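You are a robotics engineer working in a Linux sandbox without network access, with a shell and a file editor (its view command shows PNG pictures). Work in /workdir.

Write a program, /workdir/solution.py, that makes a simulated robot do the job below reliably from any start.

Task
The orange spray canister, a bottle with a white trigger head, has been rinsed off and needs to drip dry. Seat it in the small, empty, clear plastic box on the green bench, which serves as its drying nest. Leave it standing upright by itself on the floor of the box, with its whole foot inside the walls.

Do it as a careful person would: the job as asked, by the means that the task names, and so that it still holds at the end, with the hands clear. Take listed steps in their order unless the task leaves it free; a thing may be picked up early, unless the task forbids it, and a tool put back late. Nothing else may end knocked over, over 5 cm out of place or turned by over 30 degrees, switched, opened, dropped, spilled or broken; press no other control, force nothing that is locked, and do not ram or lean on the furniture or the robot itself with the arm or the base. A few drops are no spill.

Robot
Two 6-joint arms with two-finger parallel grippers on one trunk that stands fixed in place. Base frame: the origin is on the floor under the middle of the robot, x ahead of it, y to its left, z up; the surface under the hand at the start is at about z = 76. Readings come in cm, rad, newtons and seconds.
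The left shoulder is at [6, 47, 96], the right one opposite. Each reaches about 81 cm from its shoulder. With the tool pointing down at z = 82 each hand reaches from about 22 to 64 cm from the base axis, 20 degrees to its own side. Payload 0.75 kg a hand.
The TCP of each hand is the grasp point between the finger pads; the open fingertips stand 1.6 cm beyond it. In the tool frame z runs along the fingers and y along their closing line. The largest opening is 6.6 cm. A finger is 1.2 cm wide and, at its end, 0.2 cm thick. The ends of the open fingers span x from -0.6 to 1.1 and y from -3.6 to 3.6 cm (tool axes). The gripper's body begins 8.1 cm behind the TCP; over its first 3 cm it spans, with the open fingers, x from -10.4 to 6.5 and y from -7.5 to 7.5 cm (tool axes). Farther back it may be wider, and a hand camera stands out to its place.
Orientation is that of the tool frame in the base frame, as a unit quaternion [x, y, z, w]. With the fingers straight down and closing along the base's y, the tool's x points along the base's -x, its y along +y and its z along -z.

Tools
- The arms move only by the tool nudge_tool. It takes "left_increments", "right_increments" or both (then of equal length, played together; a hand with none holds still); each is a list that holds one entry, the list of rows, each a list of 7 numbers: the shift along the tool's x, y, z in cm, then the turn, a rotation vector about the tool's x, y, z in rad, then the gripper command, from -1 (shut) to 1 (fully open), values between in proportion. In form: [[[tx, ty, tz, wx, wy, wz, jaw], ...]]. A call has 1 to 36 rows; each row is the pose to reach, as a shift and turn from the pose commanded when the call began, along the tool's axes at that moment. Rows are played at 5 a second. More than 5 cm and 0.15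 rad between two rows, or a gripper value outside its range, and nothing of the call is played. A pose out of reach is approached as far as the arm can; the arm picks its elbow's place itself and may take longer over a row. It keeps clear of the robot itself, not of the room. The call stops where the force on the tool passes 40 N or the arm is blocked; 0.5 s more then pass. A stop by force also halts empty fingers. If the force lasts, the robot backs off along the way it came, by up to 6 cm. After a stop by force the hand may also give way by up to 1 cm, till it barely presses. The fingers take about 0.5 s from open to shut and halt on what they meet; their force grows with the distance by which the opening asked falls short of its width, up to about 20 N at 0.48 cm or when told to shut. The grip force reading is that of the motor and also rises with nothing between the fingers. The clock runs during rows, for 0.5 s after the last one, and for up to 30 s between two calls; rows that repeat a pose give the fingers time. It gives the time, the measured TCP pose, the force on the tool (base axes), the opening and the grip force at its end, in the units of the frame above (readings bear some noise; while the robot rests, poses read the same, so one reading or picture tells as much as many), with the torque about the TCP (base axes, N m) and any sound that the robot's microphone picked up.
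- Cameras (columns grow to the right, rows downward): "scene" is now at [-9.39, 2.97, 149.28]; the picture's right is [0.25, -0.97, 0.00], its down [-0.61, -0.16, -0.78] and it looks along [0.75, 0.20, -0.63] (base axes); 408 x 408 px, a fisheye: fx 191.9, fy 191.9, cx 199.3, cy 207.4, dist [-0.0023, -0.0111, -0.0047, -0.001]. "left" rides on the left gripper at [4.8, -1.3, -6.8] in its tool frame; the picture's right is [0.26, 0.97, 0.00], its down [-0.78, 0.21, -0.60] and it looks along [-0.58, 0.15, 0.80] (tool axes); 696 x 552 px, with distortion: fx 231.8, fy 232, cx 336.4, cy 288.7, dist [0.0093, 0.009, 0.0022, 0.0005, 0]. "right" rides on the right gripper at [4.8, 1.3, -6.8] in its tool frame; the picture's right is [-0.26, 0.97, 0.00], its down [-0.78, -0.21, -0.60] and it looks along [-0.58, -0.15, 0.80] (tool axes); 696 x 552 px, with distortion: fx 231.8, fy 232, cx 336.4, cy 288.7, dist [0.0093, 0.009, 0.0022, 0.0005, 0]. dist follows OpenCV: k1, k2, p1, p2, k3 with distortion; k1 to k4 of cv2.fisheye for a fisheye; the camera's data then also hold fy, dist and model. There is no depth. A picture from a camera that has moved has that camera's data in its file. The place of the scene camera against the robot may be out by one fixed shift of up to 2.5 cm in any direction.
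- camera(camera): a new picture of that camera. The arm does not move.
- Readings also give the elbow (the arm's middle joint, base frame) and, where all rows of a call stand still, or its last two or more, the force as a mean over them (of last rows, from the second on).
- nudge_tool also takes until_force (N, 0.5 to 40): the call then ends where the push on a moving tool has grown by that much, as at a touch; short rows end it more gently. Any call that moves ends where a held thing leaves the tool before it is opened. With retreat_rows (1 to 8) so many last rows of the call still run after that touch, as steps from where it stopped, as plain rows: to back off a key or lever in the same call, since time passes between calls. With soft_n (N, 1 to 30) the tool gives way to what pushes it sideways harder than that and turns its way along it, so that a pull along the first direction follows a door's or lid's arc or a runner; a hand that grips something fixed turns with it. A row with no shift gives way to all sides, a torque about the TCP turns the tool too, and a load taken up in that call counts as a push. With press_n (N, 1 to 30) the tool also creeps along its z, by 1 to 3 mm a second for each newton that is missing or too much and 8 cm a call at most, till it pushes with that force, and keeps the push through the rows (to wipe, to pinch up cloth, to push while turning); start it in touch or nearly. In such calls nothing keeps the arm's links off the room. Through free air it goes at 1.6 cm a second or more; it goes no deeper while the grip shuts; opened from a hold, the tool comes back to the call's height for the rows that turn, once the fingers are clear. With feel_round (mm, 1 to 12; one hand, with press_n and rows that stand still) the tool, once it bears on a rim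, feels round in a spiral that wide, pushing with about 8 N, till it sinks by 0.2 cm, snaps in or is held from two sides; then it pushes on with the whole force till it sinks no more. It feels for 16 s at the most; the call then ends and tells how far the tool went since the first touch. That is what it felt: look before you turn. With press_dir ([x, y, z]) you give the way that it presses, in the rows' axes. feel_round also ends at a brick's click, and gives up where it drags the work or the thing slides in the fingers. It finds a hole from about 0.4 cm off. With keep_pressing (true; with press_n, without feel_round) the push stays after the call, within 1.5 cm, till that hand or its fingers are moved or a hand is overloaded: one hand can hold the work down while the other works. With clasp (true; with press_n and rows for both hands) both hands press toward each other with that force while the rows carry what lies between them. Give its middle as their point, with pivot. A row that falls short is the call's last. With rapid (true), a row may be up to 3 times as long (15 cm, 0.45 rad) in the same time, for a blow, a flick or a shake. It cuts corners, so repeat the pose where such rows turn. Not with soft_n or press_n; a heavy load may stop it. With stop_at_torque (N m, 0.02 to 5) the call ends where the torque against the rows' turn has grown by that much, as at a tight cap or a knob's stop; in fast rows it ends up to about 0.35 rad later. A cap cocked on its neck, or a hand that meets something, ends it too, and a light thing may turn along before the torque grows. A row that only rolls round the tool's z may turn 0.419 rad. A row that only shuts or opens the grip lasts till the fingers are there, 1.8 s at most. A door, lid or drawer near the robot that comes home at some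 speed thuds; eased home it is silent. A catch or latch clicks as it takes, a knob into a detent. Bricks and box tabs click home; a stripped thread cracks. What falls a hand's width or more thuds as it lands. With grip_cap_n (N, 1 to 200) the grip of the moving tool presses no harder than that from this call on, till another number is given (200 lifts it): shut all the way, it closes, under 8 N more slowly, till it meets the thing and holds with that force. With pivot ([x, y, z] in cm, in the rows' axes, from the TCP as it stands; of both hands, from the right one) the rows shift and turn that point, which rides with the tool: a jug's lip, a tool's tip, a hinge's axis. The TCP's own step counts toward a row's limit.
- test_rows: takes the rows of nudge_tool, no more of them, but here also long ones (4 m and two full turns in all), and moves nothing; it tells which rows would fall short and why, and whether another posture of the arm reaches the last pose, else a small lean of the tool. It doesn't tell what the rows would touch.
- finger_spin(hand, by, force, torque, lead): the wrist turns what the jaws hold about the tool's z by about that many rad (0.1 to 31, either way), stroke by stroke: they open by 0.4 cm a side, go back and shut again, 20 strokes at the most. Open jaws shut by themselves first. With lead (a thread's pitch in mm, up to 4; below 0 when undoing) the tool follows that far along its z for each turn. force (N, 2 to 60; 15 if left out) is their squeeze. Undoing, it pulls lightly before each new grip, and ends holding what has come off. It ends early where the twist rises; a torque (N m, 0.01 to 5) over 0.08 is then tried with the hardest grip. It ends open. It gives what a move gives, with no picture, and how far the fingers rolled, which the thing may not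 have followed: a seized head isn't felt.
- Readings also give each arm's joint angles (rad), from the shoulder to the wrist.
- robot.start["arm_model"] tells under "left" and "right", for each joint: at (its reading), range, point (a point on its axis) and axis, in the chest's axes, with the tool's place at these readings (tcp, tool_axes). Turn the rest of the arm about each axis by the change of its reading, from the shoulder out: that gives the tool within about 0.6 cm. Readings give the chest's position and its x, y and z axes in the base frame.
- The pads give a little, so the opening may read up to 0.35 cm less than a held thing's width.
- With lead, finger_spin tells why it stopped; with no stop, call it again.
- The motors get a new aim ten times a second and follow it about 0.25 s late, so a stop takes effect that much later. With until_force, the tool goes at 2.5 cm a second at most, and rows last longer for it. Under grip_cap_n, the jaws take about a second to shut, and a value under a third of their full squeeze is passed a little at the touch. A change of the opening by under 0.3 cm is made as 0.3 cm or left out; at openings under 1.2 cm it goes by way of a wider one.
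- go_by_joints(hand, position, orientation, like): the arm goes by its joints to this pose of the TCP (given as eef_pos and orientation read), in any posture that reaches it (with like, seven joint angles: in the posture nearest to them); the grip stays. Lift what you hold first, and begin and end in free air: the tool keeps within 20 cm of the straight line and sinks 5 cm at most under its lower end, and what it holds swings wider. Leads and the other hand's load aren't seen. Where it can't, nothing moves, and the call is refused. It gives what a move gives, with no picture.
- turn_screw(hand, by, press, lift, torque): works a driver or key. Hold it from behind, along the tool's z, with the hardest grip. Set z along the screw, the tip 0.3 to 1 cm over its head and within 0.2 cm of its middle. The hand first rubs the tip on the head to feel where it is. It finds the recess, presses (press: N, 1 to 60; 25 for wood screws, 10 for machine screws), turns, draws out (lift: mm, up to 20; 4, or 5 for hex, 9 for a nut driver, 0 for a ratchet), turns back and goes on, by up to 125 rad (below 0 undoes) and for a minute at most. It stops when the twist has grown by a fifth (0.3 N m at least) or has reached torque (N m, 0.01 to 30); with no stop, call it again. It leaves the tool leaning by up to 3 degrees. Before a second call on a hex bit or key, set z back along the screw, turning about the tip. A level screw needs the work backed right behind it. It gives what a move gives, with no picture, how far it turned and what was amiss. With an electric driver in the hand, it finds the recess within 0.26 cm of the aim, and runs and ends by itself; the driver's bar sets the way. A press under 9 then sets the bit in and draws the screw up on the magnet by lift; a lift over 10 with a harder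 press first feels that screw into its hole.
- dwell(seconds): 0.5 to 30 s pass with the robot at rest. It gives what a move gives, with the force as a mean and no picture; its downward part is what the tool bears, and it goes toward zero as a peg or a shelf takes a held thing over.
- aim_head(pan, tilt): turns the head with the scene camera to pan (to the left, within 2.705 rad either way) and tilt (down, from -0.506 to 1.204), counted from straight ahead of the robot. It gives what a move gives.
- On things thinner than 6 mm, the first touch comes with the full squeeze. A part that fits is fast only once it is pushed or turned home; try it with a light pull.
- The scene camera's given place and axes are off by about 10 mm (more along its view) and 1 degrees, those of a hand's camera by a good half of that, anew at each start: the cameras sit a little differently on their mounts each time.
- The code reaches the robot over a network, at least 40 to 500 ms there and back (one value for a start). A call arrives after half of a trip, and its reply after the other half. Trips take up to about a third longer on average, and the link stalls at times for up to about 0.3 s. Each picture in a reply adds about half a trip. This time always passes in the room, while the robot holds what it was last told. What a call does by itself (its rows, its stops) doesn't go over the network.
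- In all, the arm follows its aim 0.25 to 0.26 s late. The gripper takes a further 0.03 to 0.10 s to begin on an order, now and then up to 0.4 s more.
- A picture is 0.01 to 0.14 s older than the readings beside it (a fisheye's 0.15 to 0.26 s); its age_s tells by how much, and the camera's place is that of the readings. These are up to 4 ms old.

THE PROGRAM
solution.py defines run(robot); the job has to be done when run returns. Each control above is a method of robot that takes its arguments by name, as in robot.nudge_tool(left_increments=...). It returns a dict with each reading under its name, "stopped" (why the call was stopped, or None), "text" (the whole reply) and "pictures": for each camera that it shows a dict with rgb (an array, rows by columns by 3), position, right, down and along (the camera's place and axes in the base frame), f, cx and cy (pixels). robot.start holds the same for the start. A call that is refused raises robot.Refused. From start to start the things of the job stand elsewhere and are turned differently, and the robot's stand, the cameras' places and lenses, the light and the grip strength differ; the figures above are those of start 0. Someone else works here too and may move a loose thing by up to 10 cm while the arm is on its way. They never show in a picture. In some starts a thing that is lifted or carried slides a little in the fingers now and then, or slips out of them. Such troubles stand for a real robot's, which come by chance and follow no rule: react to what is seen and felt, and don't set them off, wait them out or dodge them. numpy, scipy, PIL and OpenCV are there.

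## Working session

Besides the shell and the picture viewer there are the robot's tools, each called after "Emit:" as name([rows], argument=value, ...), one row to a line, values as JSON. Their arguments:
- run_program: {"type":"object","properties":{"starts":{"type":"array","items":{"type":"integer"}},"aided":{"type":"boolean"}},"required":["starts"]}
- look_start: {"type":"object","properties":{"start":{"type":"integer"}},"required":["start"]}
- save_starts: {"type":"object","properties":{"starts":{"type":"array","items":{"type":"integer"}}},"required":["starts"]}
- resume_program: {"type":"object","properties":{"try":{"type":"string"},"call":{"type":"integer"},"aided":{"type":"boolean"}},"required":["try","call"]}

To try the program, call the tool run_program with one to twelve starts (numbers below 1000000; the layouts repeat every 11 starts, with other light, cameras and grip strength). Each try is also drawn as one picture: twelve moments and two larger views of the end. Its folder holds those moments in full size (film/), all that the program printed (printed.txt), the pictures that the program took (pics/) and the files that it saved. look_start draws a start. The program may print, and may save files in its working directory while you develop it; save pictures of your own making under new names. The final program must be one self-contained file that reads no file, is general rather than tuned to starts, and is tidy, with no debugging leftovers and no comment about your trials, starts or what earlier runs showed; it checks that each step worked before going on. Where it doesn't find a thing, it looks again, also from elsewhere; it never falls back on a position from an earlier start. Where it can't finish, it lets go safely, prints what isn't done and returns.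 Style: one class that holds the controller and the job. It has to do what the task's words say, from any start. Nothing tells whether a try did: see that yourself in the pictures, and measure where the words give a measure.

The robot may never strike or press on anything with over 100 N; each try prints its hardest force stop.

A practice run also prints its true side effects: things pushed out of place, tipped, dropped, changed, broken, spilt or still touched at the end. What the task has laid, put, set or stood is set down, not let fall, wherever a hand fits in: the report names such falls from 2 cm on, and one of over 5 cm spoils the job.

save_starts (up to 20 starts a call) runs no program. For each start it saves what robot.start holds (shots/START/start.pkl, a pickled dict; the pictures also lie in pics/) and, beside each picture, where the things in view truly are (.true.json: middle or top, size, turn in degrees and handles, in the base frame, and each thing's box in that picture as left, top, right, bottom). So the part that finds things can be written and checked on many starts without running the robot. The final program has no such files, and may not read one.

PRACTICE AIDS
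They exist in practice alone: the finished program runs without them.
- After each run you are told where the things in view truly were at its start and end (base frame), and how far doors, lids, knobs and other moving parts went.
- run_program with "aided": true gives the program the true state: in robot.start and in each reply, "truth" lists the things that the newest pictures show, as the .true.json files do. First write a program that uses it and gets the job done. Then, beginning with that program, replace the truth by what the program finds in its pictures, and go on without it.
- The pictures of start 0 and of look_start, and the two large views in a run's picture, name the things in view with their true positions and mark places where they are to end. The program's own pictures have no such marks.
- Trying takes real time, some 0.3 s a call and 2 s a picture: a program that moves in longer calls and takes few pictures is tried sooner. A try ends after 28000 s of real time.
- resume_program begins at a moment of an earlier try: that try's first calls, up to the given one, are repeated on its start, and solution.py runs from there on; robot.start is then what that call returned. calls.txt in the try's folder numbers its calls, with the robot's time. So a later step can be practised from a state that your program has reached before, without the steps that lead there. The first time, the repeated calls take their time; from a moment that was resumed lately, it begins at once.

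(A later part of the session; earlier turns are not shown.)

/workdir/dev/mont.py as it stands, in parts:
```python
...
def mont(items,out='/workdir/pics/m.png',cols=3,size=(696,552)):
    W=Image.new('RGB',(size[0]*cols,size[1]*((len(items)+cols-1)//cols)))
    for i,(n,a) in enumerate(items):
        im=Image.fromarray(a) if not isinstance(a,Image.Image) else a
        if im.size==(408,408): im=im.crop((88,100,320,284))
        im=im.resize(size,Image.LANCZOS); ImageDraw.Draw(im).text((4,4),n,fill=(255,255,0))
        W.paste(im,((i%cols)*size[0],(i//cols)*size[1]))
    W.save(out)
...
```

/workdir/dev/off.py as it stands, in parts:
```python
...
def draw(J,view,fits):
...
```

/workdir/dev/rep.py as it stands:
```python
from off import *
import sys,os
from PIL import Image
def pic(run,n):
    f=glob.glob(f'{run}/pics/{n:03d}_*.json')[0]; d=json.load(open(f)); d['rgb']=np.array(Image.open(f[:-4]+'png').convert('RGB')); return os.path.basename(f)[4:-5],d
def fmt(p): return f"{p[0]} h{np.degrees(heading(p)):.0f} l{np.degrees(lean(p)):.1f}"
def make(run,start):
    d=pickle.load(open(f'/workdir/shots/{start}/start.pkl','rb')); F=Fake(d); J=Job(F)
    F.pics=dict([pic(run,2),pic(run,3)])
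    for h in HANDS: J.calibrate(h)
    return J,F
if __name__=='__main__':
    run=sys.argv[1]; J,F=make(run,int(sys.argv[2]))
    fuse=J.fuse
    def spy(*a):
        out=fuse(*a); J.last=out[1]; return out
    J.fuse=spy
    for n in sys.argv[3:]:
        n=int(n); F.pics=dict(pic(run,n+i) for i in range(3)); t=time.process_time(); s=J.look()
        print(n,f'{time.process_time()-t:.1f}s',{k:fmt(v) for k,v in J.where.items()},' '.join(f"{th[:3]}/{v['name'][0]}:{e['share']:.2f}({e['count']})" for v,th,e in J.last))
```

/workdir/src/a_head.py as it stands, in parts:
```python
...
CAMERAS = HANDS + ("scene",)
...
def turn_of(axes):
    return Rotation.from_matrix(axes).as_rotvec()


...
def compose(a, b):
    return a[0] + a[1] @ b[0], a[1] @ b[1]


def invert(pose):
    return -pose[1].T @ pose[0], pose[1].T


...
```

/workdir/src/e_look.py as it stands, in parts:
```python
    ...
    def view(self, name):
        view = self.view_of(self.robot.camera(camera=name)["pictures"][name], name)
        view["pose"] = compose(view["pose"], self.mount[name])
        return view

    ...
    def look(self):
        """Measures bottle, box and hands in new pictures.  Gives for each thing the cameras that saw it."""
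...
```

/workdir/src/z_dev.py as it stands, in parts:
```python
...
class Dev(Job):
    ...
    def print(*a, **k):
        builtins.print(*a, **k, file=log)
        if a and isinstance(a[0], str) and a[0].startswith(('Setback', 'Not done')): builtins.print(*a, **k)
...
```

Emit:
run_program(starts=[300,301,302,303,304,305,306,307,308,309,310])

```text
start 300: the program ran to its end; ended at 135 s after 106 calls; force stops 0; side effects: none; picture: runs/027_start300/film.png
truly, at the start (base frame, cm): glue remover spray middle [34.9, 16.9, 87.2], turned -116.0 degrees; sample box top [43.0, -15.0, 76.4], turned -90.0 degrees; glue remover spray trigger middle [36.2, 19.6, 94.0], turned to -0.0 degrees (shut 0.0, open 20.0); clear lidded box middle [43.0, -15.0, 79.0], turned -90.0 degrees; hand roller middle [61.0, -23.8, 77.2], turned -90.0 degrees; roller wheel middle [61.0, -30.0, 77.5], turned to 0.4 degrees (shut 0.0, open 360.0); plastic cover middle [59.8, -2.0, 77.6], turned -90.0 degrees; plastic cover middle [61.3, -1.9, 77.6], turned -90.0 degrees; plastic cover middle [62.8, -2.0, 77.6], turned -90.0 degrees; clear key middle [71.0, -22.2, 78.6], slid to -0.0 (shut 0.0, open 0.2); plus-one key middle [71.0, -18.3, 78.6], slid to -0.0 (shut 0.0, open 0.2); plastic cover middle [64.3, -2.0, 77.6], turned -90.0 degrees; plastic cover middle [65.8, -2.2, 77.6], turned -90.0 degrees; strip counter middle [73.0, -20.0, 77.3], turned -90.0 degrees; plastic cover middle [67.2, -2.1, 77.6], turned -90.0 degrees; grooved jig number 6 middle [66.5, -2.0, 76.8], turned -90.0 degrees
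truly, at the end (base frame, cm): glue remover spray middle [42.6, -13.9, 87.6], turned -87.0 degrees; glue remover spray trigger middle [42.5, -10.8, 94.4], turned to -0.0 degrees (shut 0.0, open 20.0); plastic cover middle [59.8, -2.0, 77.6], turned -90.0 degrees; plastic cover middle [61.3, -1.9, 77.6], turned -90.0 degrees; plastic cover middle [59.9, 14.4, 77.6], turned -94.0 degrees; plastic cover middle [62.8, -2.0, 77.6], turned -90.0 degrees; clear lidded box middle [43.0, -15.0, 79.0], turned -90.0 degrees; plastic cover middle [61.3, 14.2, 77.6], turned -94.0 degrees; plastic cover middle [64.3, -2.0, 77.6], turned -90.0 degrees; plastic cover middle [62.8, 14.1, 77.6], turned -94.0 degrees; plastic cover middle [65.8, -2.2, 77.6], turned -90.0 degrees; plastic cover middle [64.3, 14.3, 77.6], turned -94.0 degrees; grooved jig number 6 middle [66.5, -2.0, 76.8], turned -90.0 degrees; plastic cover middle [67.2, -2.1, 77.6], turned -90.0 degrees; plastic cover middle [65.8, 14.1, 77.6], turned -94.0 degrees; grooved jig number 7 middle [66.5, 14.0, 76.8], turned -94.0 degrees
truly, parts that move: glue remover spray trigger turns from 0 (shut) to 20 (open) degrees: -0 at the start, -0 to -0 on the way, -0 at the end; roller wheel turns from 0 (shut) to 360 (open) degrees: 0.4 at the start, 0.4 to 0.4 on the way, 0.4 at the end; clear key slides from 0 (shut) to 2 (open) mm: -0 at the start, -0 to -0 on the way, -0 at the end; plus-one key slides from 0 (shut) to 2 (open) mm: -0 at the start, -0 to -0 on the way, -0 at the end; press ram slides from 0 (shut) to 28 (open) mm: 0 at the start, 0 to 0 on the way, 0 at the end
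The bottle stands upright in the box.

start 301: the program ran to its end; ended at 86 s after 62 calls; force stops 0; side effects: none; picture: runs/027_start301/film.png
truly, at the start (base frame, cm): glue remover spray middle [39.2, 25.1, 87.2], turned 140.0 degrees; sample box top [33.0, 0.0, 76.4], turned -90.0 degrees; glue remover spray trigger middle [41.5, 23.2, 94.0], turned to -0.0 degrees (shut 0.0, open 20.0); plastic cover middle [49.9, 29.4, 77.6], turned -94.0 degrees; plastic cover middle [51.3, 29.2, 77.6], turned -94.0 degrees; clear lidded box middle [33.0, 0.0, 79.0], turned -90.0 degrees; plastic cover middle [52.8, 29.1, 77.6], turned -94.0 degrees; plastic cover middle [54.3, 29.3, 77.6], turned -94.0 degrees; plastic cover middle [55.8, 29.1, 77.6], turned -94.0 degrees; plastic cover middle [57.2, 28.8, 77.6], turned -94.0 degrees; grooved jig number 7 middle [56.5, 29.0, 76.8], turned -94.0 degrees; chipped cover middle [58.8, 29.4, 77.6], turned -94.0 degrees; grooved jig number 5 middle [56.5, 45.0, 76.8], turned -87.0 degrees; hand roller middle [51.0, -8.8, 77.2], turned -90.0 degrees; roller wheel middle [51.0, -15.0, 77.5], turned to 0.4 degrees (shut 0.0, open 360.0); second running amber tape middle [69.3, 55.0, 96.3], its own corners [[47.5, 56.5, 76.0], [47.5, 53.5, 76.0], [73.0, 53.5, 104.8], [73.0, 56.5, 104.8]], 54% lying open
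truly, at the end (base frame, cm): glue remover spray middle [33.2, -1.3, 87.6], turned 95.0 degrees; sample box top [33.0, 0.0, 76.4], turned -90.0 degrees; glue remover spray trigger middle [33.5, -4.3, 94.4], turned to -0.0 degrees (shut 0.0, open 20.0); roller wheel middle [51.0, -15.0, 77.5], turned to 0.4 degrees (shut 0.0, open 360.0); clear lidded box middle [33.0, 0.0, 79.0], turned -90.0 degrees; hand roller middle [51.0, -8.8, 77.2], turned -90.0 degrees; press ram middle [62.0, -33.0, 87.5], slid to 0.0 (shut 0.0, open 2.8); clear key middle [61.0, -7.2, 78.6], slid to -0.0 (shut 0.0, open 0.2); plastic cover middle [49.8, 13.0, 77.6], turned -90.0 degrees; plus-one key middle [61.0, -3.3, 78.6], slid to -0.0 (shut 0.0, open 0.2); plastic cover middle [51.3, 13.1, 77.6], turned -90.0 degrees; press lever middle [60.9, -37.0, 107.8], turned to -0.0 degrees (shut 0.0, open 80.0); plastic cover middle [52.8, 13.0, 77.6], turned -90.0 degrees; strip counter middle [63.0, -5.0, 77.3], turned -90.0 degrees; plastic cover middle [54.3, 13.0, 77.6], turned -90.0 degrees; plastic cover middle [55.8, 12.8, 77.6], turned -90.0 degrees
truly, parts that move: glue remover spray trigger turns from 0 (shut) to 20 (open) degrees: -0 at the start, -0 to -0 on the way, -0 at the end; roller wheel turns from 0 (shut) to 360 (open) degrees: 0.4 at the start, 0.4 to 0.4 on the way, 0.4 at the end; clear key slides from 0 (shut) to 2 (open) mm: -0 at the start, -0 to -0 on the way, -0 at the end; press ram slides from 0 (shut) to 28 (open) mm: 0 at the start, 0 to 0 on the way, 0 at the end; second tape reel turns from 0 (shut) to 360 (open) degrees: 0 at the start, 0 to 0 on the way, 0 at the end; plus-one key slides from 0 (shut) to 2 (open) mm: -0 at the start, -0 to -0 on the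 way, -0 at the end; press lever turns from 0 (shut) to 80 (open) degrees: -0 at the start, -0 to -0 on the way, -0 at the end
The bottle stands upright in the box.

start 302: the program ran to its end; ended at 67 s after 64 calls; force stops 0; side effects: none; picture: runs/027_start302/film.png
truly, at the start (base frame, cm): glue remover spray middle [26.8, 17.0, 87.2], turned 94.0 degrees; sample box top [33.0, 0.0, 76.4], turned -90.0 degrees; glue remover spray trigger middle [27.0, 14.0, 94.0], turned to -0.0 degrees (shut 0.0, open 20.0); plastic cover middle [49.9, 29.4, 77.6], turned -94.0 degrees; plastic cover middle [51.3, 29.2, 77.6], turned -94.0 degrees; plastic cover middle [52.8, 29.1, 77.6], turned -94.0 degrees; clear lidded box middle [33.0, 0.0, 79.0], turned -90.0 degrees; plastic cover middle [54.3, 29.3, 77.6], turned -94.0 degrees; plastic cover middle [55.8, 29.1, 77.6], turned -94.0 degrees; plastic cover middle [57.2, 28.8, 77.6], turned -94.0 degrees; grooved jig number 7 middle [56.5, 29.0, 76.8], turned -94.0 degrees; chipped cover middle [58.8, 29.4, 77.6], turned -94.0 degrees; grooved jig number 5 middle [56.5, 45.0, 76.8], turned -87.0 degrees; grooved jig number 6 middle [56.5, 13.0, 76.8], turned -90.0 degrees; plastic cover middle [58.7, 12.9, 77.6], turned -90.0 degrees; plastic cover middle [60.2, 13.1, 77.6], turned -90.0 degrees
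truly, at the end (base frame, cm): glue remover spray middle [33.2, -1.4, 87.6], turned 89.0 degrees; sample box top [33.0, 0.0, 76.4], turned -90.0 degrees; glue remover spray trigger middle [33.1, -4.4, 94.4], turned to -0.0 degrees (shut 0.0, open 20.0); roller wheel middle [51.0, -15.0, 77.5], turned to 0.4 degrees (shut 0.0, open 360.0); hand roller middle [51.0, -8.8, 77.2], turned -90.0 degrees; clear lidded box middle [33.0, 0.0, 79.0], turned -90.0 degrees; press ram middle [62.0, -33.0, 87.5], slid to 0.0 (shut 0.0, open 2.8); clear key middle [61.0, -7.2, 78.6], slid to -0.0 (shut 0.0, open 0.2); press lever middle [60.9, -37.0, 107.8], turned to -0.0 degrees (shut 0.0, open 80.0); plus-one key middle [61.0, -3.3, 78.6], slid to -0.0 (shut 0.0, open 0.2); strip counter middle [63.0, -5.0, 77.3], turned -90.0 degrees; plastic cover middle [49.8, 13.0, 77.6], turned -90.0 degrees; plastic cover middle [51.3, 13.1, 77.6], turned -90.0 degrees; plastic cover middle [52.8, 13.0, 77.6], turned -90.0 degrees; plastic cover middle [54.3, 13.0, 77.6], turned -90.0 degrees; plastic cover middle [55.8, 12.8, 77.6], turned -90.0 degrees
truly, parts that move: glue remover spray trigger turns from 0 (shut) to 20 (open) degrees: -0 at the start, -0 to -0 on the way, -0 at the end; roller wheel turns from 0 (shut) to 360 (open) degrees: 0.4 at the start, 0.4 to 0.4 on the way, 0.4 at the end; clear key slides from 0 (shut) to 2 (open) mm: -0 at the start, -0 to -0 on the way, -0 at the end; press ram slides from 0 (shut) to 28 (open) mm: 0 at the start, 0 to 0 on the way, 0 at the end; plus-one key slides from 0 (shut) to 2 (open) mm: -0 at the start, -0 to -0 on the way, -0 at the end; press lever turns from 0 (shut) to 80 (open) degrees: -0 at the start, -0 to -0 on the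 way, -0 at the end
The bottle stands upright in the box.

start 303: the program ran to its end; ended at 126 s after 77 calls; force stops 0; side effects: none; picture: runs/027_start303/film.png
truly, at the start (base frame, cm): glue remover spray middle [32.2, 23.1, 87.2], turned -90.0 degrees; sample box top [33.0, -5.0, 76.4], turned -90.0 degrees; glue remover spray trigger middle [32.2, 26.2, 94.0], turned to -0.0 degrees (shut 0.0, open 20.0); clear lidded box middle [33.0, -5.0, 79.0], turned -90.0 degrees; hand roller middle [51.0, -13.8, 77.2], turned -90.0 degrees; plastic cover middle [49.9, 24.4, 77.6], turned -94.0 degrees; plastic cover middle [51.3, 24.2, 77.6], turned -94.0 degrees; plastic cover middle [52.8, 24.1, 77.6], turned -94.0 degrees; plastic cover middle [49.8, 8.0, 77.6], turned -90.0 degrees; grooved jig number 5 middle [56.5, 40.0, 76.8], turned -87.0 degrees; roller wheel middle [51.0, -20.0, 77.5], turned to 0.4 degrees (shut 0.0, open 360.0); plastic cover middle [54.3, 24.3, 77.6], turned -94.0 degrees; plastic cover middle [51.3, 8.1, 77.6], turned -90.0 degrees; plastic cover middle [55.8, 24.1, 77.6], turned -94.0 degrees; plastic cover middle [52.8, 8.0, 77.6], turned -90.0 degrees; plastic cover middle [57.2, 23.8, 77.6], turned -94.0 degrees
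truly, at the end (base frame, cm): glue remover spray middle [33.0, -4.2, 87.6], turned -91.0 degrees; sample box top [33.0, -5.0, 76.4], turned -90.0 degrees; glue remover spray trigger middle [33.0, -1.2, 94.4], turned to -0.0 degrees (shut 0.0, open 20.0); roller wheel middle [51.0, -20.0, 77.5], turned to 0.4 degrees (shut 0.0, open 360.0); hand roller middle [51.0, -13.8, 77.2], turned -90.0 degrees; clear lidded box middle [33.0, -5.0, 79.0], turned -90.0 degrees; press ram middle [62.0, -38.0, 87.5], slid to 0.0 (shut 0.0, open 2.8); clear key middle [61.0, -12.2, 78.6], slid to -0.0 (shut 0.0, open 0.2); press lever middle [60.9, -42.0, 107.8], turned to -0.0 degrees (shut 0.0, open 80.0); plus-one key middle [61.0, -8.3, 78.6], slid to -0.0 (shut 0.0, open 0.2); strip counter middle [63.0, -10.0, 77.3], turned -90.0 degrees; plastic cover middle [49.8, 8.0, 77.6], turned -90.0 degrees; plastic cover middle [51.3, 8.1, 77.6], turned -90.0 degrees; plastic cover middle [52.8, 8.0, 77.6], turned -90.0 degrees; plastic cover middle [54.3, 8.0, 77.6], turned -90.0 degrees; plastic cover middle [55.8, 7.8, 77.6], turned -90.0 degrees
truly, parts that move: glue remover spray trigger turns from 0 (shut) to 20 (open) degrees: -0 at the start, -0 to -0 on the way, -0 at the end; roller wheel turns from 0 (shut) to 360 (open) degrees: 0.4 at the start, 0.4 to 0.4 on the way, 0.4 at the end; clear key slides from 0 (shut) to 2 (open) mm: -0 at the start, -0 to -0 on the way, -0 at the end; plus-one key slides from 0 (shut) to 2 (open) mm: -0 at the start, -0 to -0 on the way, -0 at the end; press ram slides from 0 (shut) to 28 (open) mm: 0 at the start, 0 to 0 on the way, 0 at the end; press lever turns from 0 (shut) to 80 (open) degrees: -0 at the start, -0 to -0 on the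 way, -0 at the end; second tape reel turns from 0 (shut) to 360 (open) degrees: 0 at the start, 0 to 0 on the way, 0 at the end
Setback: the bottle isn't where it was
The bottle stands upright in the box.

start 304: the program ran to its end; ended at 69 s after 63 calls; force stops 0; side effects: none; picture: runs/027_start304/film.png
truly, at the start (base frame, cm): glue remover spray middle [28.4, 16.1, 87.2], turned -23.0 degrees; sample box top [33.0, -5.0, 76.4], turned -90.0 degrees; clear lidded box middle [33.0, -5.0, 79.0], turned -90.0 degrees; plastic cover middle [49.9, 24.4, 77.6], turned -94.0 degrees; plastic cover middle [51.3, 24.2, 77.6], turned -94.0 degrees; plastic cover middle [52.8, 24.1, 77.6], turned -94.0 degrees; plastic cover middle [54.3, 24.3, 77.6], turned -94.0 degrees; plastic cover middle [55.8, 24.1, 77.6], turned -94.0 degrees; plastic cover middle [57.2, 23.8, 77.6], turned -94.0 degrees; grooved jig number 7 middle [56.5, 24.0, 76.8], turned -94.0 degrees; hand roller middle [51.0, -13.8, 77.2], turned -90.0 degrees; chipped cover middle [58.8, 24.4, 77.6], turned -94.0 degrees; roller wheel middle [51.0, -20.0, 77.5], turned to 0.4 degrees (shut 0.0, open 360.0); plastic cover middle [49.8, 8.0, 77.6], turned -90.0 degrees; plastic cover middle [51.3, 8.1, 77.6], turned -90.0 degrees; plastic cover middle [52.8, 8.0, 77.6], turned -90.0 degrees
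truly, at the end (base frame, cm): glue remover spray middle [33.1, -4.0, 87.6], turned -92.0 degrees; sample box top [33.0, -5.0, 76.4], turned -90.0 degrees; glue remover spray trigger middle [33.2, -1.0, 94.4], turned to -0.0 degrees (shut 0.0, open 20.0); roller wheel middle [51.0, -20.0, 77.5], turned to 0.4 degrees (shut 0.0, open 360.0); clear lidded box middle [33.0, -5.0, 79.0], turned -90.0 degrees; hand roller middle [51.0, -13.8, 77.2], turned -90.0 degrees; press ram middle [62.0, -38.0, 87.5], slid to 0.0 (shut 0.0, open 2.8); clear key middle [61.0, -12.2, 78.6], slid to -0.0 (shut 0.0, open 0.2); plus-one key middle [61.0, -8.3, 78.6], slid to -0.0 (shut 0.0, open 0.2); strip counter middle [63.0, -10.0, 77.3], turned -90.0 degrees; press lever middle [60.9, -42.0, 107.8], turned to -0.0 degrees (shut 0.0, open 80.0); plastic cover middle [49.8, 8.0, 77.6], turned -90.0 degrees; plastic cover middle [51.3, 8.1, 77.6], turned -90.0 degrees; plastic cover middle [52.8, 8.0, 77.6], turned -90.0 degrees; plastic cover middle [54.3, 8.0, 77.6], turned -90.0 degrees; plastic cover middle [55.8, 7.8, 77.6], turned -90.0 degrees
truly, parts that move: roller wheel turns from 0 (shut) to 360 (open) degrees: 0.4 at the start, 0.4 to 0.4 on the way, 0.4 at the end; clear key slides from 0 (shut) to 2 (open) mm: -0 at the start, -0 to -0 on the way, -0 at the end; press ram slides from 0 (shut) to 28 (open) mm: 0 at the start, 0 to 0 on the way, 0 at the end; plus-one key slides from 0 (shut) to 2 (open) mm: -0 at the start, -0 to -0 on the way, -0 at the end; press lever turns from 0 (shut) to 80 (open) degrees: -0 at the start, -0 to -0 on the way, -0 at the end; glue remover spray trigger turns from 0 (shut) to 20 (open) degrees: -0 at the start, -0 to -0 on the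 way, -0 at the end
The bottle stands upright in the box.

start 305: the program ran to its end; ended at 162 s after 112 calls; force stops 0; side effects: none; picture: runs/027_start305/film.png
truly, at the start (base frame, cm): glue remover spray middle [29.5, 31.9, 87.2], turned 48.0 degrees; sample box top [33.0, 0.0, 76.4], turned -90.0 degrees; clear lidded box middle [33.0, 0.0, 79.0], turned -90.0 degrees; plastic cover middle [49.8, 13.0, 77.6], turned -90.0 degrees; plastic cover middle [51.3, 13.1, 77.6], turned -90.0 degrees; hand roller middle [51.0, -8.7, 77.2], turned -90.0 degrees; plastic cover middle [52.8, 13.1, 77.6], turned -90.0 degrees; plastic cover middle [49.9, 29.4, 77.6], turned -94.0 degrees; plastic cover middle [51.3, 29.2, 77.6], turned -94.0 degrees; plastic cover middle [54.3, 13.1, 77.6], turned -90.0 degrees; plastic cover middle [52.8, 29.1, 77.6], turned -94.0 degrees; plastic cover middle [55.8, 12.8, 77.6], turned -90.0 degrees; roller wheel middle [51.0, -15.0, 77.5], turned to 0.4 degrees (shut 0.0, open 360.0); plastic cover middle [54.3, 29.3, 77.6], turned -94.0 degrees; grooved jig number 6 middle [56.5, 13.0, 76.8], turned -90.0 degrees; plastic cover middle [57.2, 12.9, 77.6], turned -90.0 degrees
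truly, at the end (base frame, cm): glue remover spray middle [32.9, 0.9, 87.6], turned -92.0 degrees; sample box top [33.0, 0.0, 76.4], turned -90.0 degrees; glue remover spray trigger middle [33.0, 4.0, 94.4], turned to -0.0 degrees (shut 0.0, open 20.0); roller wheel middle [51.0, -15.0, 77.5], turned to 0.4 degrees (shut 0.0, open 360.0); hand roller middle [51.0, -8.7, 77.2], turned -90.0 degrees; clear lidded box middle [33.0, 0.0, 79.0], turned -90.0 degrees; press ram middle [62.0, -33.0, 87.5], slid to 0.0 (shut 0.0, open 2.8); clear key middle [61.0, -7.2, 78.6], slid to -0.0 (shut 0.0, open 0.2); press lever middle [60.9, -37.0, 107.8], turned to -0.0 degrees (shut 0.0, open 80.0); plus-one key middle [61.0, -3.3, 78.6], slid to -0.0 (shut 0.0, open 0.2); plastic cover middle [49.8, 13.0, 77.6], turned -90.0 degrees; strip counter middle [63.0, -5.0, 77.3], turned -90.0 degrees; plastic cover middle [51.3, 13.1, 77.6], turned -90.0 degrees; plastic cover middle [52.8, 13.1, 77.6], turned -90.0 degrees; plastic cover middle [54.3, 13.1, 77.6], turned -90.0 degrees; plastic cover middle [55.8, 12.8, 77.6], turned -90.0 degrees
truly, parts that move: roller wheel turns from 0 (shut) to 360 (open) degrees: 0.4 at the start, 0.4 to 0.4 on the way, 0.4 at the end; plus-one key slides from 0 (shut) to 2 (open) mm: -0 at the start, -0 to -0 on the way, -0 at the end; clear key slides from 0 (shut) to 2 (open) mm: -0 at the start, -0 to -0 on the way, -0 at the end; glue remover spray trigger turns from 0 (shut) to 20 (open) degrees: -0 at the start, -0 to -0 on the way, -0 at the end; press ram slides from 0 (shut) to 28 (open) mm: 0 at the start, 0 to 0 on the way, 0 at the end; press lever turns from 0 (shut) to 80 (open) degrees: -0 at the start, -0 to -0 on the way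, -0 at the end
The bottle stands upright in the box.

start 306: the program ran to its end; ended at 84 s after 65 calls; force stops 0; side effects: none; picture: runs/027_start306/film.png
truly, at the start (base frame, cm): glue remover spray middle [33.9, 17.5, 87.4], turned 7.0 degrees; sample box top [33.0, -5.0, 76.4], turned -90.0 degrees; glue remover spray trigger middle [30.9, 16.4, 94.1], turned to -0.0 degrees (shut 0.0, open 20.0); clear lidded box middle [33.0, -5.0, 79.0], turned -90.0 degrees; plastic cover middle [49.9, 24.4, 77.6], turned -94.0 degrees; plastic cover middle [51.3, 24.2, 77.6], turned -94.0 degrees; plastic cover middle [52.8, 24.1, 77.6], turned -94.0 degrees; plastic cover middle [54.3, 24.3, 77.6], turned -94.0 degrees; plastic cover middle [51.3, 8.1, 77.6], turned -90.0 degrees; plastic cover middle [55.8, 24.1, 77.6], turned -94.0 degrees; plastic cover middle [52.8, 8.0, 77.6], turned -90.0 degrees; plastic cover middle [57.2, 23.8, 77.6], turned -94.0 degrees; hand roller middle [51.0, -13.8, 77.2], turned -90.0 degrees; grooved jig number 7 middle [56.5, 24.0, 76.8], turned -94.0 degrees; plastic cover middle [54.3, 8.0, 77.6], turned -90.0 degrees; chipped cover middle [58.8, 24.4, 77.6], turned -94.0 degrees
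truly, at the end (base frame, cm): glue remover spray middle [33.1, -4.6, 87.6], turned -94.0 degrees; sample box top [33.0, -5.0, 76.4], turned -90.0 degrees; glue remover spray trigger middle [33.3, -1.5, 94.4], turned to -0.0 degrees (shut 0.0, open 20.0); roller wheel middle [51.0, -20.0, 77.5], turned to 0.4 degrees (shut 0.0, open 360.0); hand roller middle [51.0, -13.8, 77.2], turned -90.0 degrees; clear lidded box middle [33.0, -5.0, 79.0], turned -90.0 degrees; press ram middle [62.0, -38.0, 87.5], slid to 0.0 (shut 0.0, open 2.8); clear key middle [61.0, -12.2, 78.6], slid to -0.0 (shut 0.0, open 0.2); plus-one key middle [61.0, -8.3, 78.6], slid to -0.0 (shut 0.0, open 0.2); press lever middle [60.9, -42.0, 107.8], turned to -0.0 degrees (shut 0.0, open 80.0); strip counter middle [63.0, -10.0, 77.3], turned -90.0 degrees; plastic cover middle [49.8, 8.0, 77.6], turned -90.0 degrees; plastic cover middle [51.3, 8.1, 77.6], turned -90.0 degrees; plastic cover middle [52.8, 8.0, 77.6], turned -90.0 degrees; plastic cover middle [54.3, 8.0, 77.6], turned -90.0 degrees; plastic cover middle [55.8, 7.8, 77.6], turned -90.0 degrees
truly, parts that move: glue remover spray trigger turns from 0 (shut) to 20 (open) degrees: -0 at the start, -0 to -0 on the way, -0 at the end; roller wheel turns from 0 (shut) to 360 (open) degrees: 0.4 at the start, 0.4 to 0.4 on the way, 0.4 at the end; clear key slides from 0 (shut) to 2 (open) mm: -0 at the start, -0 to -0 on the way, -0 at the end; plus-one key slides from 0 (shut) to 2 (open) mm: -0 at the start, -0 to -0 on the way, -0 at the end; press ram slides from 0 (shut) to 28 (open) mm: 0 at the start, 0 to 0 on the way, 0 at the end; press lever turns from 0 (shut) to 80 (open) degrees: -0 at the start, -0 to -0 on the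 way, -0 at the end
The bottle stands upright in the box.

start 307: the program ran to its end; ended at 69 s after 59 calls; force stops 0; side effects: none; picture: runs/027_start307/film.png
truly, at the start (base frame, cm): glue remover spray middle [36.6, 28.0, 87.2], turned 145.0 degrees; sample box top [33.0, 0.0, 76.4], turned -90.0 degrees; glue remover spray trigger middle [39.1, 26.2, 94.0], turned to -0.0 degrees (shut 0.0, open 20.0); plastic cover middle [49.9, 29.4, 77.6], turned -94.0 degrees; plastic cover middle [51.3, 29.2, 77.6], turned -94.0 degrees; plastic cover middle [52.8, 29.1, 77.6], turned -94.0 degrees; plastic cover middle [54.3, 29.3, 77.6], turned -94.0 degrees; plastic cover middle [55.8, 29.1, 77.6], turned -94.0 degrees; clear lidded box middle [33.0, 0.0, 79.0], turned -90.0 degrees; plastic cover middle [57.2, 28.8, 77.6], turned -94.0 degrees; grooved jig number 7 middle [56.5, 29.0, 76.8], turned -94.0 degrees; chipped cover middle [58.8, 29.4, 77.6], turned -94.0 degrees; grooved jig number 5 middle [56.5, 45.0, 76.8], turned -87.0 degrees; second running amber tape middle [69.3, 55.0, 96.3], its own corners [[47.5, 56.5, 76.0], [47.5, 53.5, 76.0], [73.0, 53.5, 104.8], [73.0, 56.5, 104.8]], 54% lying open; plastic cover middle [49.8, 13.0, 77.6], turned -90.0 degrees; plastic cover middle [51.3, 13.1, 77.6], turned -90.0 degrees
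truly, at the end (base frame, cm): glue remover spray middle [33.0, -0.9, 87.6], turned 91.0 degrees; sample box top [33.0, 0.0, 76.4], turned -90.0 degrees; glue remover spray trigger middle [33.0, -4.0, 94.4], turned to -0.0 degrees (shut 0.0, open 20.0); roller wheel middle [51.0, -15.0, 77.5], turned to 0.4 degrees (shut 0.0, open 360.0); hand roller middle [51.0, -8.8, 77.2], turned -90.0 degrees; clear lidded box middle [33.0, 0.0, 79.0], turned -90.0 degrees; press ram middle [62.0, -33.0, 87.5], slid to 0.0 (shut 0.0, open 2.8); clear key middle [61.0, -7.2, 78.6], slid to -0.0 (shut 0.0, open 0.2); press lever middle [60.9, -37.0, 107.8], turned to -0.0 degrees (shut 0.0, open 80.0); plastic cover middle [49.8, 13.0, 77.6], turned -90.0 degrees; plastic cover middle [51.3, 13.1, 77.6], turned -90.0 degrees; plus-one key middle [61.0, -3.3, 78.6], slid to -0.0 (shut 0.0, open 0.2); plastic cover middle [52.8, 13.0, 77.6], turned -90.0 degrees; plastic cover middle [54.3, 13.0, 77.6], turned -90.0 degrees; strip counter middle [63.0, -5.0, 77.3], turned -90.0 degrees; plastic cover middle [55.8, 12.8, 77.6], turned -90.0 degrees
truly, parts that move: glue remover spray trigger turns from 0 (shut) to 20 (open) degrees: -0 at the start, -0 to -0 on the way, -0 at the end; roller wheel turns from 0 (shut) to 360 (open) degrees: 0.4 at the start, 0.4 to 0.4 on the way, 0.4 at the end; press ram slides from 0 (shut) to 28 (open) mm: 0 at the start, 0 to 0 on the way, 0 at the end; second tape reel turns from 0 (shut) to 360 (open) degrees: 0 at the start, 0 to 0 on the way, 0 at the end; clear key slides from 0 (shut) to 2 (open) mm: -0 at the start, -0 to -0 on the way, -0 at the end; press lever turns from 0 (shut) to 80 (open) degrees: -0 at the start, -0 to -0 on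 the way, -0 at the end; plus-one key slides from 0 (shut) to 2 (open) mm: -0 at the start, -0 to -0 on the way, -0 at the end
The bottle stands upright in the box.

start 308: the program ran to its end; ended at 66 s after 63 calls; force stops 0; side effects: none; picture: runs/027_start308/film.png
truly, at the start (base frame, cm): glue remover spray middle [32.4, 23.9, 87.2], turned 116.0 degrees; sample box top [33.0, -5.0, 76.4], turned -90.0 degrees; glue remover spray trigger middle [33.7, 21.2, 94.0], turned to -0.0 degrees (shut 0.0, open 20.0); clear lidded box middle [33.0, -5.0, 79.0], turned -90.0 degrees; plastic cover middle [49.8, 8.0, 77.6], turned -90.0 degrees; plastic cover middle [51.3, 8.1, 77.6], turned -90.0 degrees; plastic cover middle [49.9, 24.4, 77.6], turned -94.0 degrees; plastic cover middle [52.8, 8.1, 77.6], turned -90.0 degrees; hand roller middle [51.0, -13.7, 77.2], turned -90.0 degrees; plastic cover middle [51.3, 24.2, 77.6], turned -94.0 degrees; plastic cover middle [54.3, 8.1, 77.6], turned -90.0 degrees; plastic cover middle [52.8, 24.1, 77.6], turned -94.0 degrees; plastic cover middle [55.8, 7.8, 77.6], turned -90.0 degrees; plastic cover middle [54.3, 24.3, 77.6], turned -94.0 degrees; plastic cover middle [57.2, 7.9, 77.6], turned -90.0 degrees; grooved jig number 6 middle [56.5, 8.0, 76.8], turned -90.0 degrees
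truly, at the end (base frame, cm): glue remover spray middle [33.3, -6.3, 87.6], turned 94.0 degrees; sample box top [33.0, -5.0, 76.4], turned -90.0 degrees; glue remover spray trigger middle [33.6, -9.4, 94.4], turned to -0.0 degrees (shut 0.0, open 20.0); roller wheel middle [51.0, -20.0, 77.5], turned to 0.4 degrees (shut 0.0, open 360.0); hand roller middle [51.0, -13.7, 77.2], turned -90.0 degrees; clear lidded box middle [33.0, -5.0, 79.0], turned -90.0 degrees; press ram middle [62.0, -38.0, 87.5], slid to 0.0 (shut 0.0, open 2.8); clear key middle [61.0, -12.2, 78.6], slid to -0.0 (shut 0.0, open 0.2); press lever middle [60.9, -42.0, 107.8], turned to -0.0 degrees (shut 0.0, open 80.0); plus-one key middle [61.0, -8.3, 78.6], slid to -0.0 (shut 0.0, open 0.2); plastic cover middle [49.8, 8.0, 77.6], turned -90.0 degrees; plastic cover middle [51.3, 8.1, 77.6], turned -90.0 degrees; strip counter middle [63.0, -10.0, 77.3], turned -90.0 degrees; plastic cover middle [52.8, 8.1, 77.6], turned -90.0 degrees; plastic cover middle [54.3, 8.1, 77.6], turned -90.0 degrees; plastic cover middle [55.8, 7.8, 77.6], turned -90.0 degrees
truly, parts that move: glue remover spray trigger turns from 0 (shut) to 20 (open) degrees: -0 at the start, -0 to -0 on the way, -0 at the end; roller wheel turns from 0 (shut) to 360 (open) degrees: 0.4 at the start, 0.4 to 0.4 on the way, 0.4 at the end; clear key slides from 0 (shut) to 2 (open) mm: -0 at the start, -0 to -0 on the way, -0 at the end; plus-one key slides from 0 (shut) to 2 (open) mm: -0 at the start, -0 to -0 on the way, -0 at the end; press ram slides from 0 (shut) to 28 (open) mm: 0 at the start, 0 to 0 on the way, 0 at the end; press lever turns from 0 (shut) to 80 (open) degrees: -0 at the start, -0 to -0 on the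 way, -0 at the end
The bottle stands upright in the box.

start 309: the program ran to its end; ended at 165 s after 107 calls; force stops 0; side effects: none; picture: runs/027_start309/film.png
truly, at the start (base frame, cm): glue remover spray middle [40.4, 6.4, 87.2], turned 144.0 degrees; sample box top [38.0, -10.0, 76.4], turned -90.0 degrees; clear lidded box middle [38.0, -10.0, 79.0], turned -90.0 degrees; hand roller middle [56.0, -18.8, 77.2], turned -90.0 degrees; roller wheel middle [56.0, -25.0, 77.5], turned to 0.4 degrees (shut 0.0, open 360.0); plastic cover middle [54.9, 19.4, 77.6], turned -94.0 degrees; plastic cover middle [54.8, 3.0, 77.6], turned -90.0 degrees; clear key middle [66.0, -17.2, 78.6], slid to -0.0 (shut 0.0, open 0.2); plus-one key middle [66.0, -13.3, 78.6], slid to -0.0 (shut 0.0, open 0.2); plastic cover middle [56.3, 3.1, 77.6], turned -90.0 degrees; plastic cover middle [56.3, 19.2, 77.6], turned -94.0 degrees; plastic cover middle [57.8, 3.0, 77.6], turned -90.0 degrees; plastic cover middle [57.8, 19.1, 77.6], turned -94.0 degrees; plastic cover middle [59.3, 3.0, 77.6], turned -90.0 degrees; strip counter middle [68.0, -15.0, 77.3], turned -90.0 degrees; plastic cover middle [59.3, 19.3, 77.6], turned -94.0 degrees
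truly, at the end (base frame, cm): glue remover spray middle [38.4, -10.7, 87.6], turned 87.0 degrees; sample box top [38.0, -10.0, 76.4], turned -90.0 degrees; plastic cover middle [54.9, 19.4, 77.6], turned -94.0 degrees; plastic cover middle [56.3, 19.2, 77.6], turned -94.0 degrees; plastic cover middle [57.8, 19.1, 77.6], turned -94.0 degrees; plastic cover middle [59.3, 19.3, 77.6], turned -94.0 degrees; plastic cover middle [60.8, 19.1, 77.6], turned -94.0 degrees; plastic cover middle [62.2, 18.8, 77.6], turned -94.0 degrees; grooved jig number 7 middle [61.5, 19.0, 76.8], turned -94.0 degrees; plastic cover middle [54.8, 3.0, 77.6], turned -90.0 degrees; plastic cover middle [56.3, 3.1, 77.6], turned -90.0 degrees; chipped cover middle [63.8, 19.4, 77.6], turned -94.0 degrees; clear lidded box middle [38.0, -10.0, 79.0], turned -90.0 degrees; plastic cover middle [57.8, 3.0, 77.6], turned -90.0 degrees; plastic cover middle [59.3, 3.0, 77.6], turned -90.0 degrees; plastic cover middle [60.8, 2.8, 77.6], turned -90.0 degrees
truly, parts that move: roller wheel turns from 0 (shut) to 360 (open) degrees: 0.4 at the start, 0.4 to 0.4 on the way, 0.4 at the end; clear key slides from 0 (shut) to 2 (open) mm: -0 at the start, -0 to -0 on the way, -0 at the end; plus-one key slides from 0 (shut) to 2 (open) mm: -0 at the start, -0 to -0 on the way, -0 at the end; glue remover spray trigger turns from 0 (shut) to 20 (open) degrees: -0 at the start, -0 to -0 on the way, -0 at the end
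Setback: the bottle isn't where it was
The bottle stands upright in the box.

start 310: the program ran to its end; ended at 80 s after 65 calls; force stops 0; side effects: none; picture: runs/027_start310/film.png
truly, at the start (base frame, cm): glue remover spray middle [26.0, 20.9, 87.2], turned -141.0 degrees; sample box top [33.0, 0.0, 76.4], turned -90.0 degrees; clear lidded box middle [33.0, 0.0, 79.0], turned -90.0 degrees; plastic cover middle [49.9, 29.4, 77.6], turned -94.0 degrees; plastic cover middle [51.3, 29.2, 77.6], turned -94.0 degrees; plastic cover middle [52.8, 29.1, 77.6], turned -94.0 degrees; plastic cover middle [54.3, 29.3, 77.6], turned -94.0 degrees; plastic cover middle [55.8, 29.1, 77.6], turned -94.0 degrees; grooved jig number 5 middle [56.5, 45.0, 76.8], turned -87.0 degrees; plastic cover middle [57.2, 28.8, 77.6], turned -94.0 degrees; grooved jig number 7 middle [56.5, 29.0, 76.8], turned -94.0 degrees; chipped cover middle [58.8, 29.5, 77.6], turned -94.0 degrees; hand roller middle [51.0, -8.7, 77.2], turned -90.0 degrees; plastic cover middle [49.8, 13.0, 77.6], turned -90.0 degrees; plastic cover middle [51.3, 13.1, 77.6], turned -90.0 degrees; plastic cover middle [52.8, 13.1, 77.6], turned -90.0 degrees
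truly, at the end (base frame, cm): glue remover spray middle [32.9, 0.9, 87.6], turned -91.0 degrees; sample box top [33.0, 0.0, 76.4], turned -90.0 degrees; glue remover spray trigger middle [32.9, 4.0, 94.4], turned to -0.0 degrees (shut 0.0, open 20.0); roller wheel middle [51.0, -15.0, 77.5], turned to 0.4 degrees (shut 0.0, open 360.0); hand roller middle [51.0, -8.7, 77.2], turned -90.0 degrees; clear lidded box middle [33.0, 0.0, 79.0], turned -90.0 degrees; press ram middle [62.0, -33.0, 87.5], slid to 0.0 (shut 0.0, open 2.8); clear key middle [61.0, -7.2, 78.6], slid to -0.0 (shut 0.0, open 0.2); press lever middle [60.9, -37.0, 107.8], turned to -0.0 degrees (shut 0.0, open 80.0); plus-one key middle [61.0, -3.3, 78.6], slid to -0.0 (shut 0.0, open 0.2); strip counter middle [63.0, -5.0, 77.3], turned -90.0 degrees; plastic cover middle [49.8, 13.0, 77.6], turned -90.0 degrees; plastic cover middle [51.3, 13.1, 77.6], turned -90.0 degrees; plastic cover middle [52.8, 13.1, 77.6], turned -90.0 degrees; plastic cover middle [54.3, 13.1, 77.6], turned -90.0 degrees; right-hand length of amber tape middle [71.8, 10.0, 116.1], its own corners [[71.8, 11.5, 106.6], [71.8, 8.5, 106.6], [71.8, 8.5, 125.6], [71.8, 11.5, 125.6]], 3% lying open
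truly, parts that move: roller wheel turns from 0 (shut) to 360 (open) degrees: 0.4 at the start, 0.4 to 0.4 on the way, 0.4 at the end; clear key slides from 0 (shut) to 2 (open) mm: -0 at the start, -0 to -0 on the way, -0 at the end; plus-one key slides from 0 (shut) to 2 (open) mm: -0 at the start, -0 to -0 on the way, -0 at the end; press ram slides from 0 (shut) to 28 (open) mm: 0 at the start, 0 to 0 on the way, 0 at the end; glue remover spray trigger turns from 0 (shut) to 20 (open) degrees: -0 at the start, -0 to -0 on the way, -0 at the end; press lever turns from 0 (shut) to 80 (open) degrees: -0 at the start, -0 to -0 on the way, -0 at the end
Setback: the bottle isn't where it was
The bottle stands upright in the box.
```

Emit:
save_starts(starts=[303,306,309,310])

```text
shots/303: start.pkl, pics/000_scene.true.json, pics/000_right.true.json, pics/000_left.true.json
shots/306: start.pkl, pics/000_scene.true.json, pics/000_right.true.json, pics/000_left.true.json
shots/309: start.pkl, pics/000_scene.true.json, pics/000_right.true.json, pics/000_left.true.json
shots/310: start.pkl, pics/000_scene.true.json, pics/000_right.true.json, pics/000_left.true.json
```

```bash
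cd /workdir/dev; for s in 303 309 310 306; do echo $s; ns=$(ls ../runs/027_start$s/pics/*_scene.png | xargs -n1 basename | cut -c1-3 | sed -n 2,4p | while read n; do echo $((10#$n-2)); done); python3 rep.py ../runs/027_start$s $s $ns; done 2>&1 | cut -c1-230
```

```text
303
4 9.3s {'bottle': '[33.57 21.88 75.78] h94 l0.3', 'box': '[33.69 -5.59 76.09] h88 l0.2'} bot/l:0.77(98) bot/r:0.64(27) bot/s:0.59(74) box/r:0.85(127) box/s:0.71(77)
15 37.3s {'bottle': '[33.45 22.24 75.9 ] h92 l0.1', 'box': '[33.85 -5.26 76.04] h89 l0.3'} bot/r:0.62(78) bot/s:0.58(72) box/l:0.32(27) box/r:0.81(109) box/s:0.69(75)
20 2.4s {'bottle': '[32.5  22.18 75.91] h92 l0.3', 'box': '[33.22 -5.27 76.01] h90 l0.4'} bot/l:0.76(146) bot/r:0.77(95) bot/s:0.60(75) box/r:0.83(111) box/s:0.72(78)
309
4 9.1s {'bottle': '[39.23  6.59 75.99] h145 l0.7', 'box': '[ 37.77 -10.13  75.99] h91 l0.1'} bot/l:0.48(56) bot/r:0.77(99) bot/s:0.52(65) box/l:0.89(121) box/r:0.86(129) box/s:0.54(58)
16 9.3s {'bottle': '[39.15  6.87 75.9 ] h-34 l0.6', 'box': '[37.36 -9.98 76.02] h90 l0.2'} bot/l:0.79(119) bot/r:0.71(152) bot/s:0.61(78) box/r:0.71(77) box/s:0.59(63)
Traceback (most recent call last):
  File "/workdir/dev/rep.py", line 19, in <module>
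    n=int(n); F.pics=dict(pic(run,n+i) for i in range(3)); t=time.process_time(); s=J.look()
                     ~~~~^^^^^^^^^^^^^^^^^^^^^^^^^^^^^^^^
  File "/workdir/dev/rep.py", line 19, in <genexpr>
    n=int(n); F.pics=dict(pic(run,n+i) for i in range(3)); t=time.process_time(); s=J.look()
                          ~~~^^^^^^^^^
  File "/workdir/dev/rep.py", line 5, in pic
    f=glob.glob(f'{run}/pics/{n:03d}_*.json')[0]; d=json.load(open(f)); d['rgb']=np.array(Image.open(f[:-4]+'png').convert('RGB')); return os.path.basename(f)[4:-5],d
      ~~~~~~~~~~~~~~~~~~~~~~~~~~~~~~~~~~~~~~~^^^
IndexError: list index out of range
310
4 8.3s {'bottle': '[25.83 22.41 75.78] h-142 l1.5', 'box': '[33.04  1.65 76.12] h89 l0.5'} bot/r:0.79(92) bot/s:0.75(94) box/r:0.80(127) box/s:0.75(82)
14 1.7s {'bottle': '[25.58 20.78 75.97] h38 l0.1', 'box': '[33.05  0.19 76.04] h90 l0.4'} bot/l:0.74(145) bot/r:0.67(127) bot/s:0.75(99) box/l:0.91(114) box/r:0.83(110) box/s:0.74(81)
17 1.4s {'bottle': '[25.57 20.79 75.96] h38 l0.1', 'box': '[33.05  0.2  76.04] h89 l0.4'} bot/l:0.73(144) bot/r:0.67(127) bot/s:0.75(99) box/l:0.90(112) box/r:0.82(108) box/s:0.74(81)
306
4 7.1s {'bottle': '[35.39 18.8  76.06] h-174 l1.3', 'box': '[33.37 -5.03 75.98] h89 l0.5'} bot/l:0.85(162) bot/r:0.84(152) bot/s:0.72(88) box/l:0.79(38) box/r:0.85(128) box/s:0.85(91)
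Traceback (most recent call last):
  File "/workdir/dev/rep.py", line 19, in <module>
    n=int(n); F.pics=dict(pic(run,n+i) for i in range(3)); t=time.process_time(); s=J.look()
                     ~~~~^^^^^^^^^^^^^^^^^^^^^^^^^^^^^^^^
  File "/workdir/dev/rep.py", line 19, in <genexpr>
    n=int(n); F.pics=dict(pic(run,n+i) for i in range(3)); t=time.process_time(); s=J.look()
                          ~~~^^^^^^^^^
  File "/workdir/dev/rep.py", line 5, in pic
    f=glob.glob(f'{run}/pics/{n:03d}_*.json')[0]; d=json.load(open(f)); d['rgb']=np.array(Image.open(f[:-4]+'png').convert('RGB')); return os.path.basename(f)[4:-5],d
      ~~~~~~~~~~~~~~~~~~~~~~~~~~~~~~~~~~~~~~~^^^
IndexError: list index out of range
```

View /workdir/runs/027_start306/film.png

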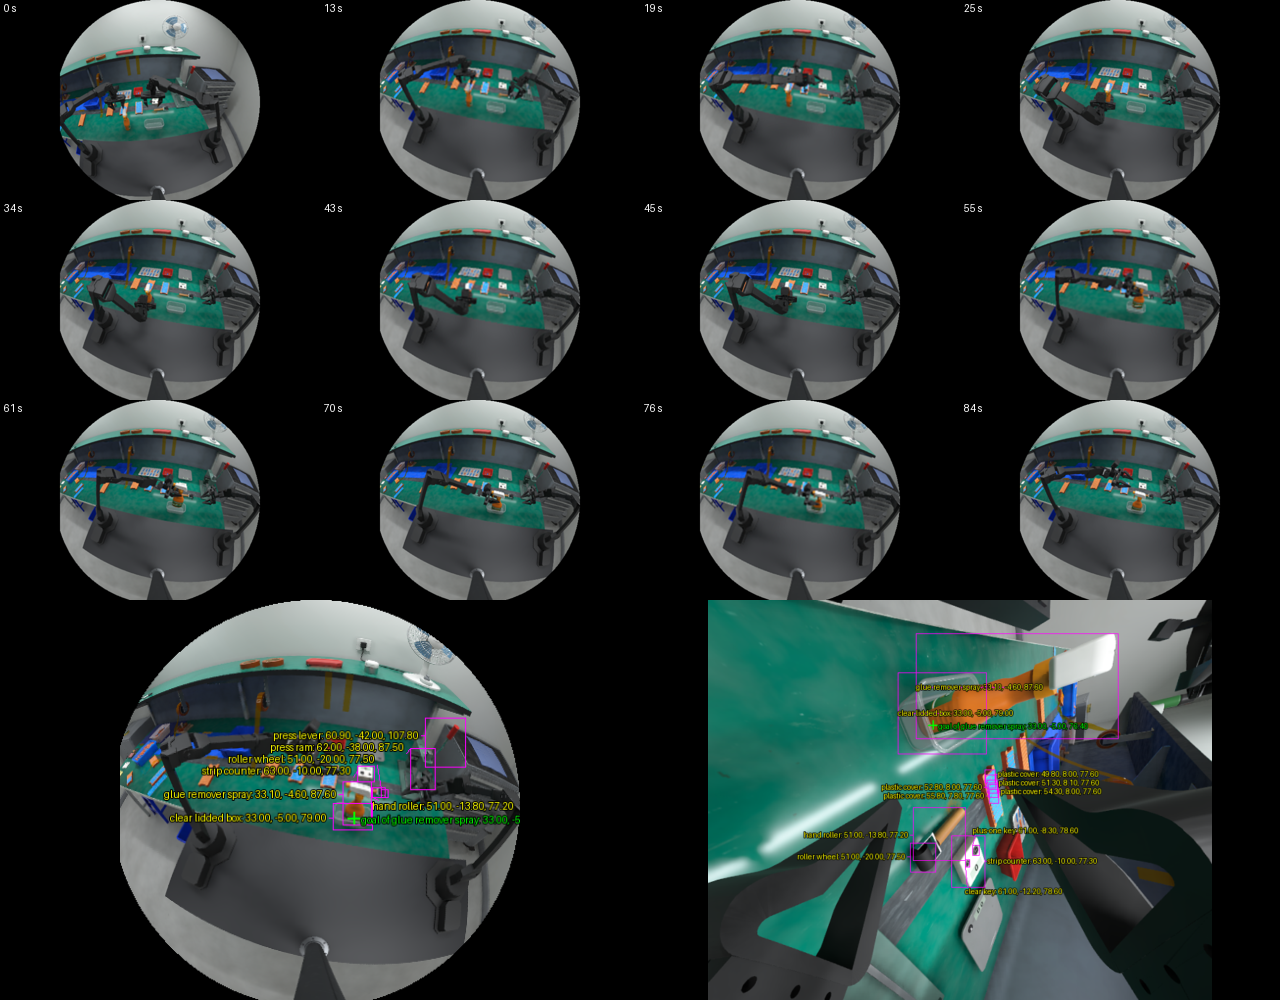

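```bash
cd /workdir/dev; cut -c1-40 ../runs/027_start303/calls.txt | sed -n 1,26p | tr '\n' ';'; ls ../runs/027_start303/pics/*.png | xargs -n1 basename | head -24 | tr '\n' ' '; cat > rep2.py <<'E'
from rep import *
run=sys.argv[1]; J,F=make(run,int(sys.argv[2])); items=[]
for n in sys.argv[3:]:
    n=int(n); F.pics=dict(pic(run,n+i) for i in range(3)); t=time.process_time(); s=J.look(); print(n,s,time.process_time()-t,{c:np.degrees(turn_of(J.error[c][1])) for c in CAMERAS})
    for c in CAMERAS:
        v=J.view(c); eye=invert(compose(v['pose'],J.error[c])); print(c,v['picture']['position'],v['picture']['along'])
        items.append((f'{n} {c}',draw(J,v,{t:compose(eye,p) for t,p in J.where.items()})))
mont(items,size=(500,397))
E
python3 rep2.py ../runs/027_start303 303 4 15
```

```text
1 1.2 s aim_head;2 1.2 s camera;3 1.4 s camera;4 1.6 s camera;5 1.8 s camera;6 2.0 s camera;7 11.2 s go_by_joints;8 12.6 s go_by_joints;9 14.1 s go_by_joints;10 15.5 s go_by_joints;11 16.9 s go_by_joints;12 17.9 s go_by_joints;13 18.0 s camera;14 18.2 s camera;15 18.3 s camera;16 49.7 s nudge_tool;17 49.8 s camera;18 50.0 s camera;19 50.1 s camera;20 52.6 s camera;21 52.7 s camera;22 52.9 s camera;23 56.0 s go_by_joints;24 57.7 s go_by_joints;25 59.3 s go_by_joints;26 61.0 s go_by_joints;000_left.png 000_right.png 000_scene.png 002_left.png 003_right.png 004_left.png 005_right.png 006_scene.png 015_left.png 016_right.png 017_scene.png 020_left.png 021_right.png 022_scene.png 023_left.png 024_right.png 025_scene.png 035_left.png 036_right.png 037_scene.png 039_left.png 040_right.png 041_scene.png 043_left.png 4 {'bottle': {'right', 'scene', 'left'}, 'box': {'right', 'scene'}} 7.91991802 {'left': array([ 0.35,  1.37, -6.14]), 'right': array([-1.91, -0.34,  2.43]), 'scene': array([ 0.28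, -1.24,  1.15])}
left [35.3, 34.58, 107.34] [0.5692, 0.1564, -0.8072]
right [30.04, -5.39, 104.8] [0.5717, -0.1604, -0.8047]
scene [-11.3, 1.92, 146.36] [0.569, 0.1166, -0.814]
15 {'bottle': {'right', 'scene'}, 'box': {'right', 'scene', 'left'}} 32.631154017 {'left': array([-3.06,  1.52,  3.22]), 'right': array([-3.12,  0.17,  1.28]), 'scene': array([ 0.31, -1.19,  0.9 ])}
left [31.04, 39.25, 98.94] [0.2191, -0.941, 0.2577]
right [33.61, -31.55, 98.3] [0.4315, 0.6626, -0.6122]
scene [-11.3, 1.92, 146.36] [0.569, 0.1166, -0.814]xargs: basename: terminated by signal 13
```

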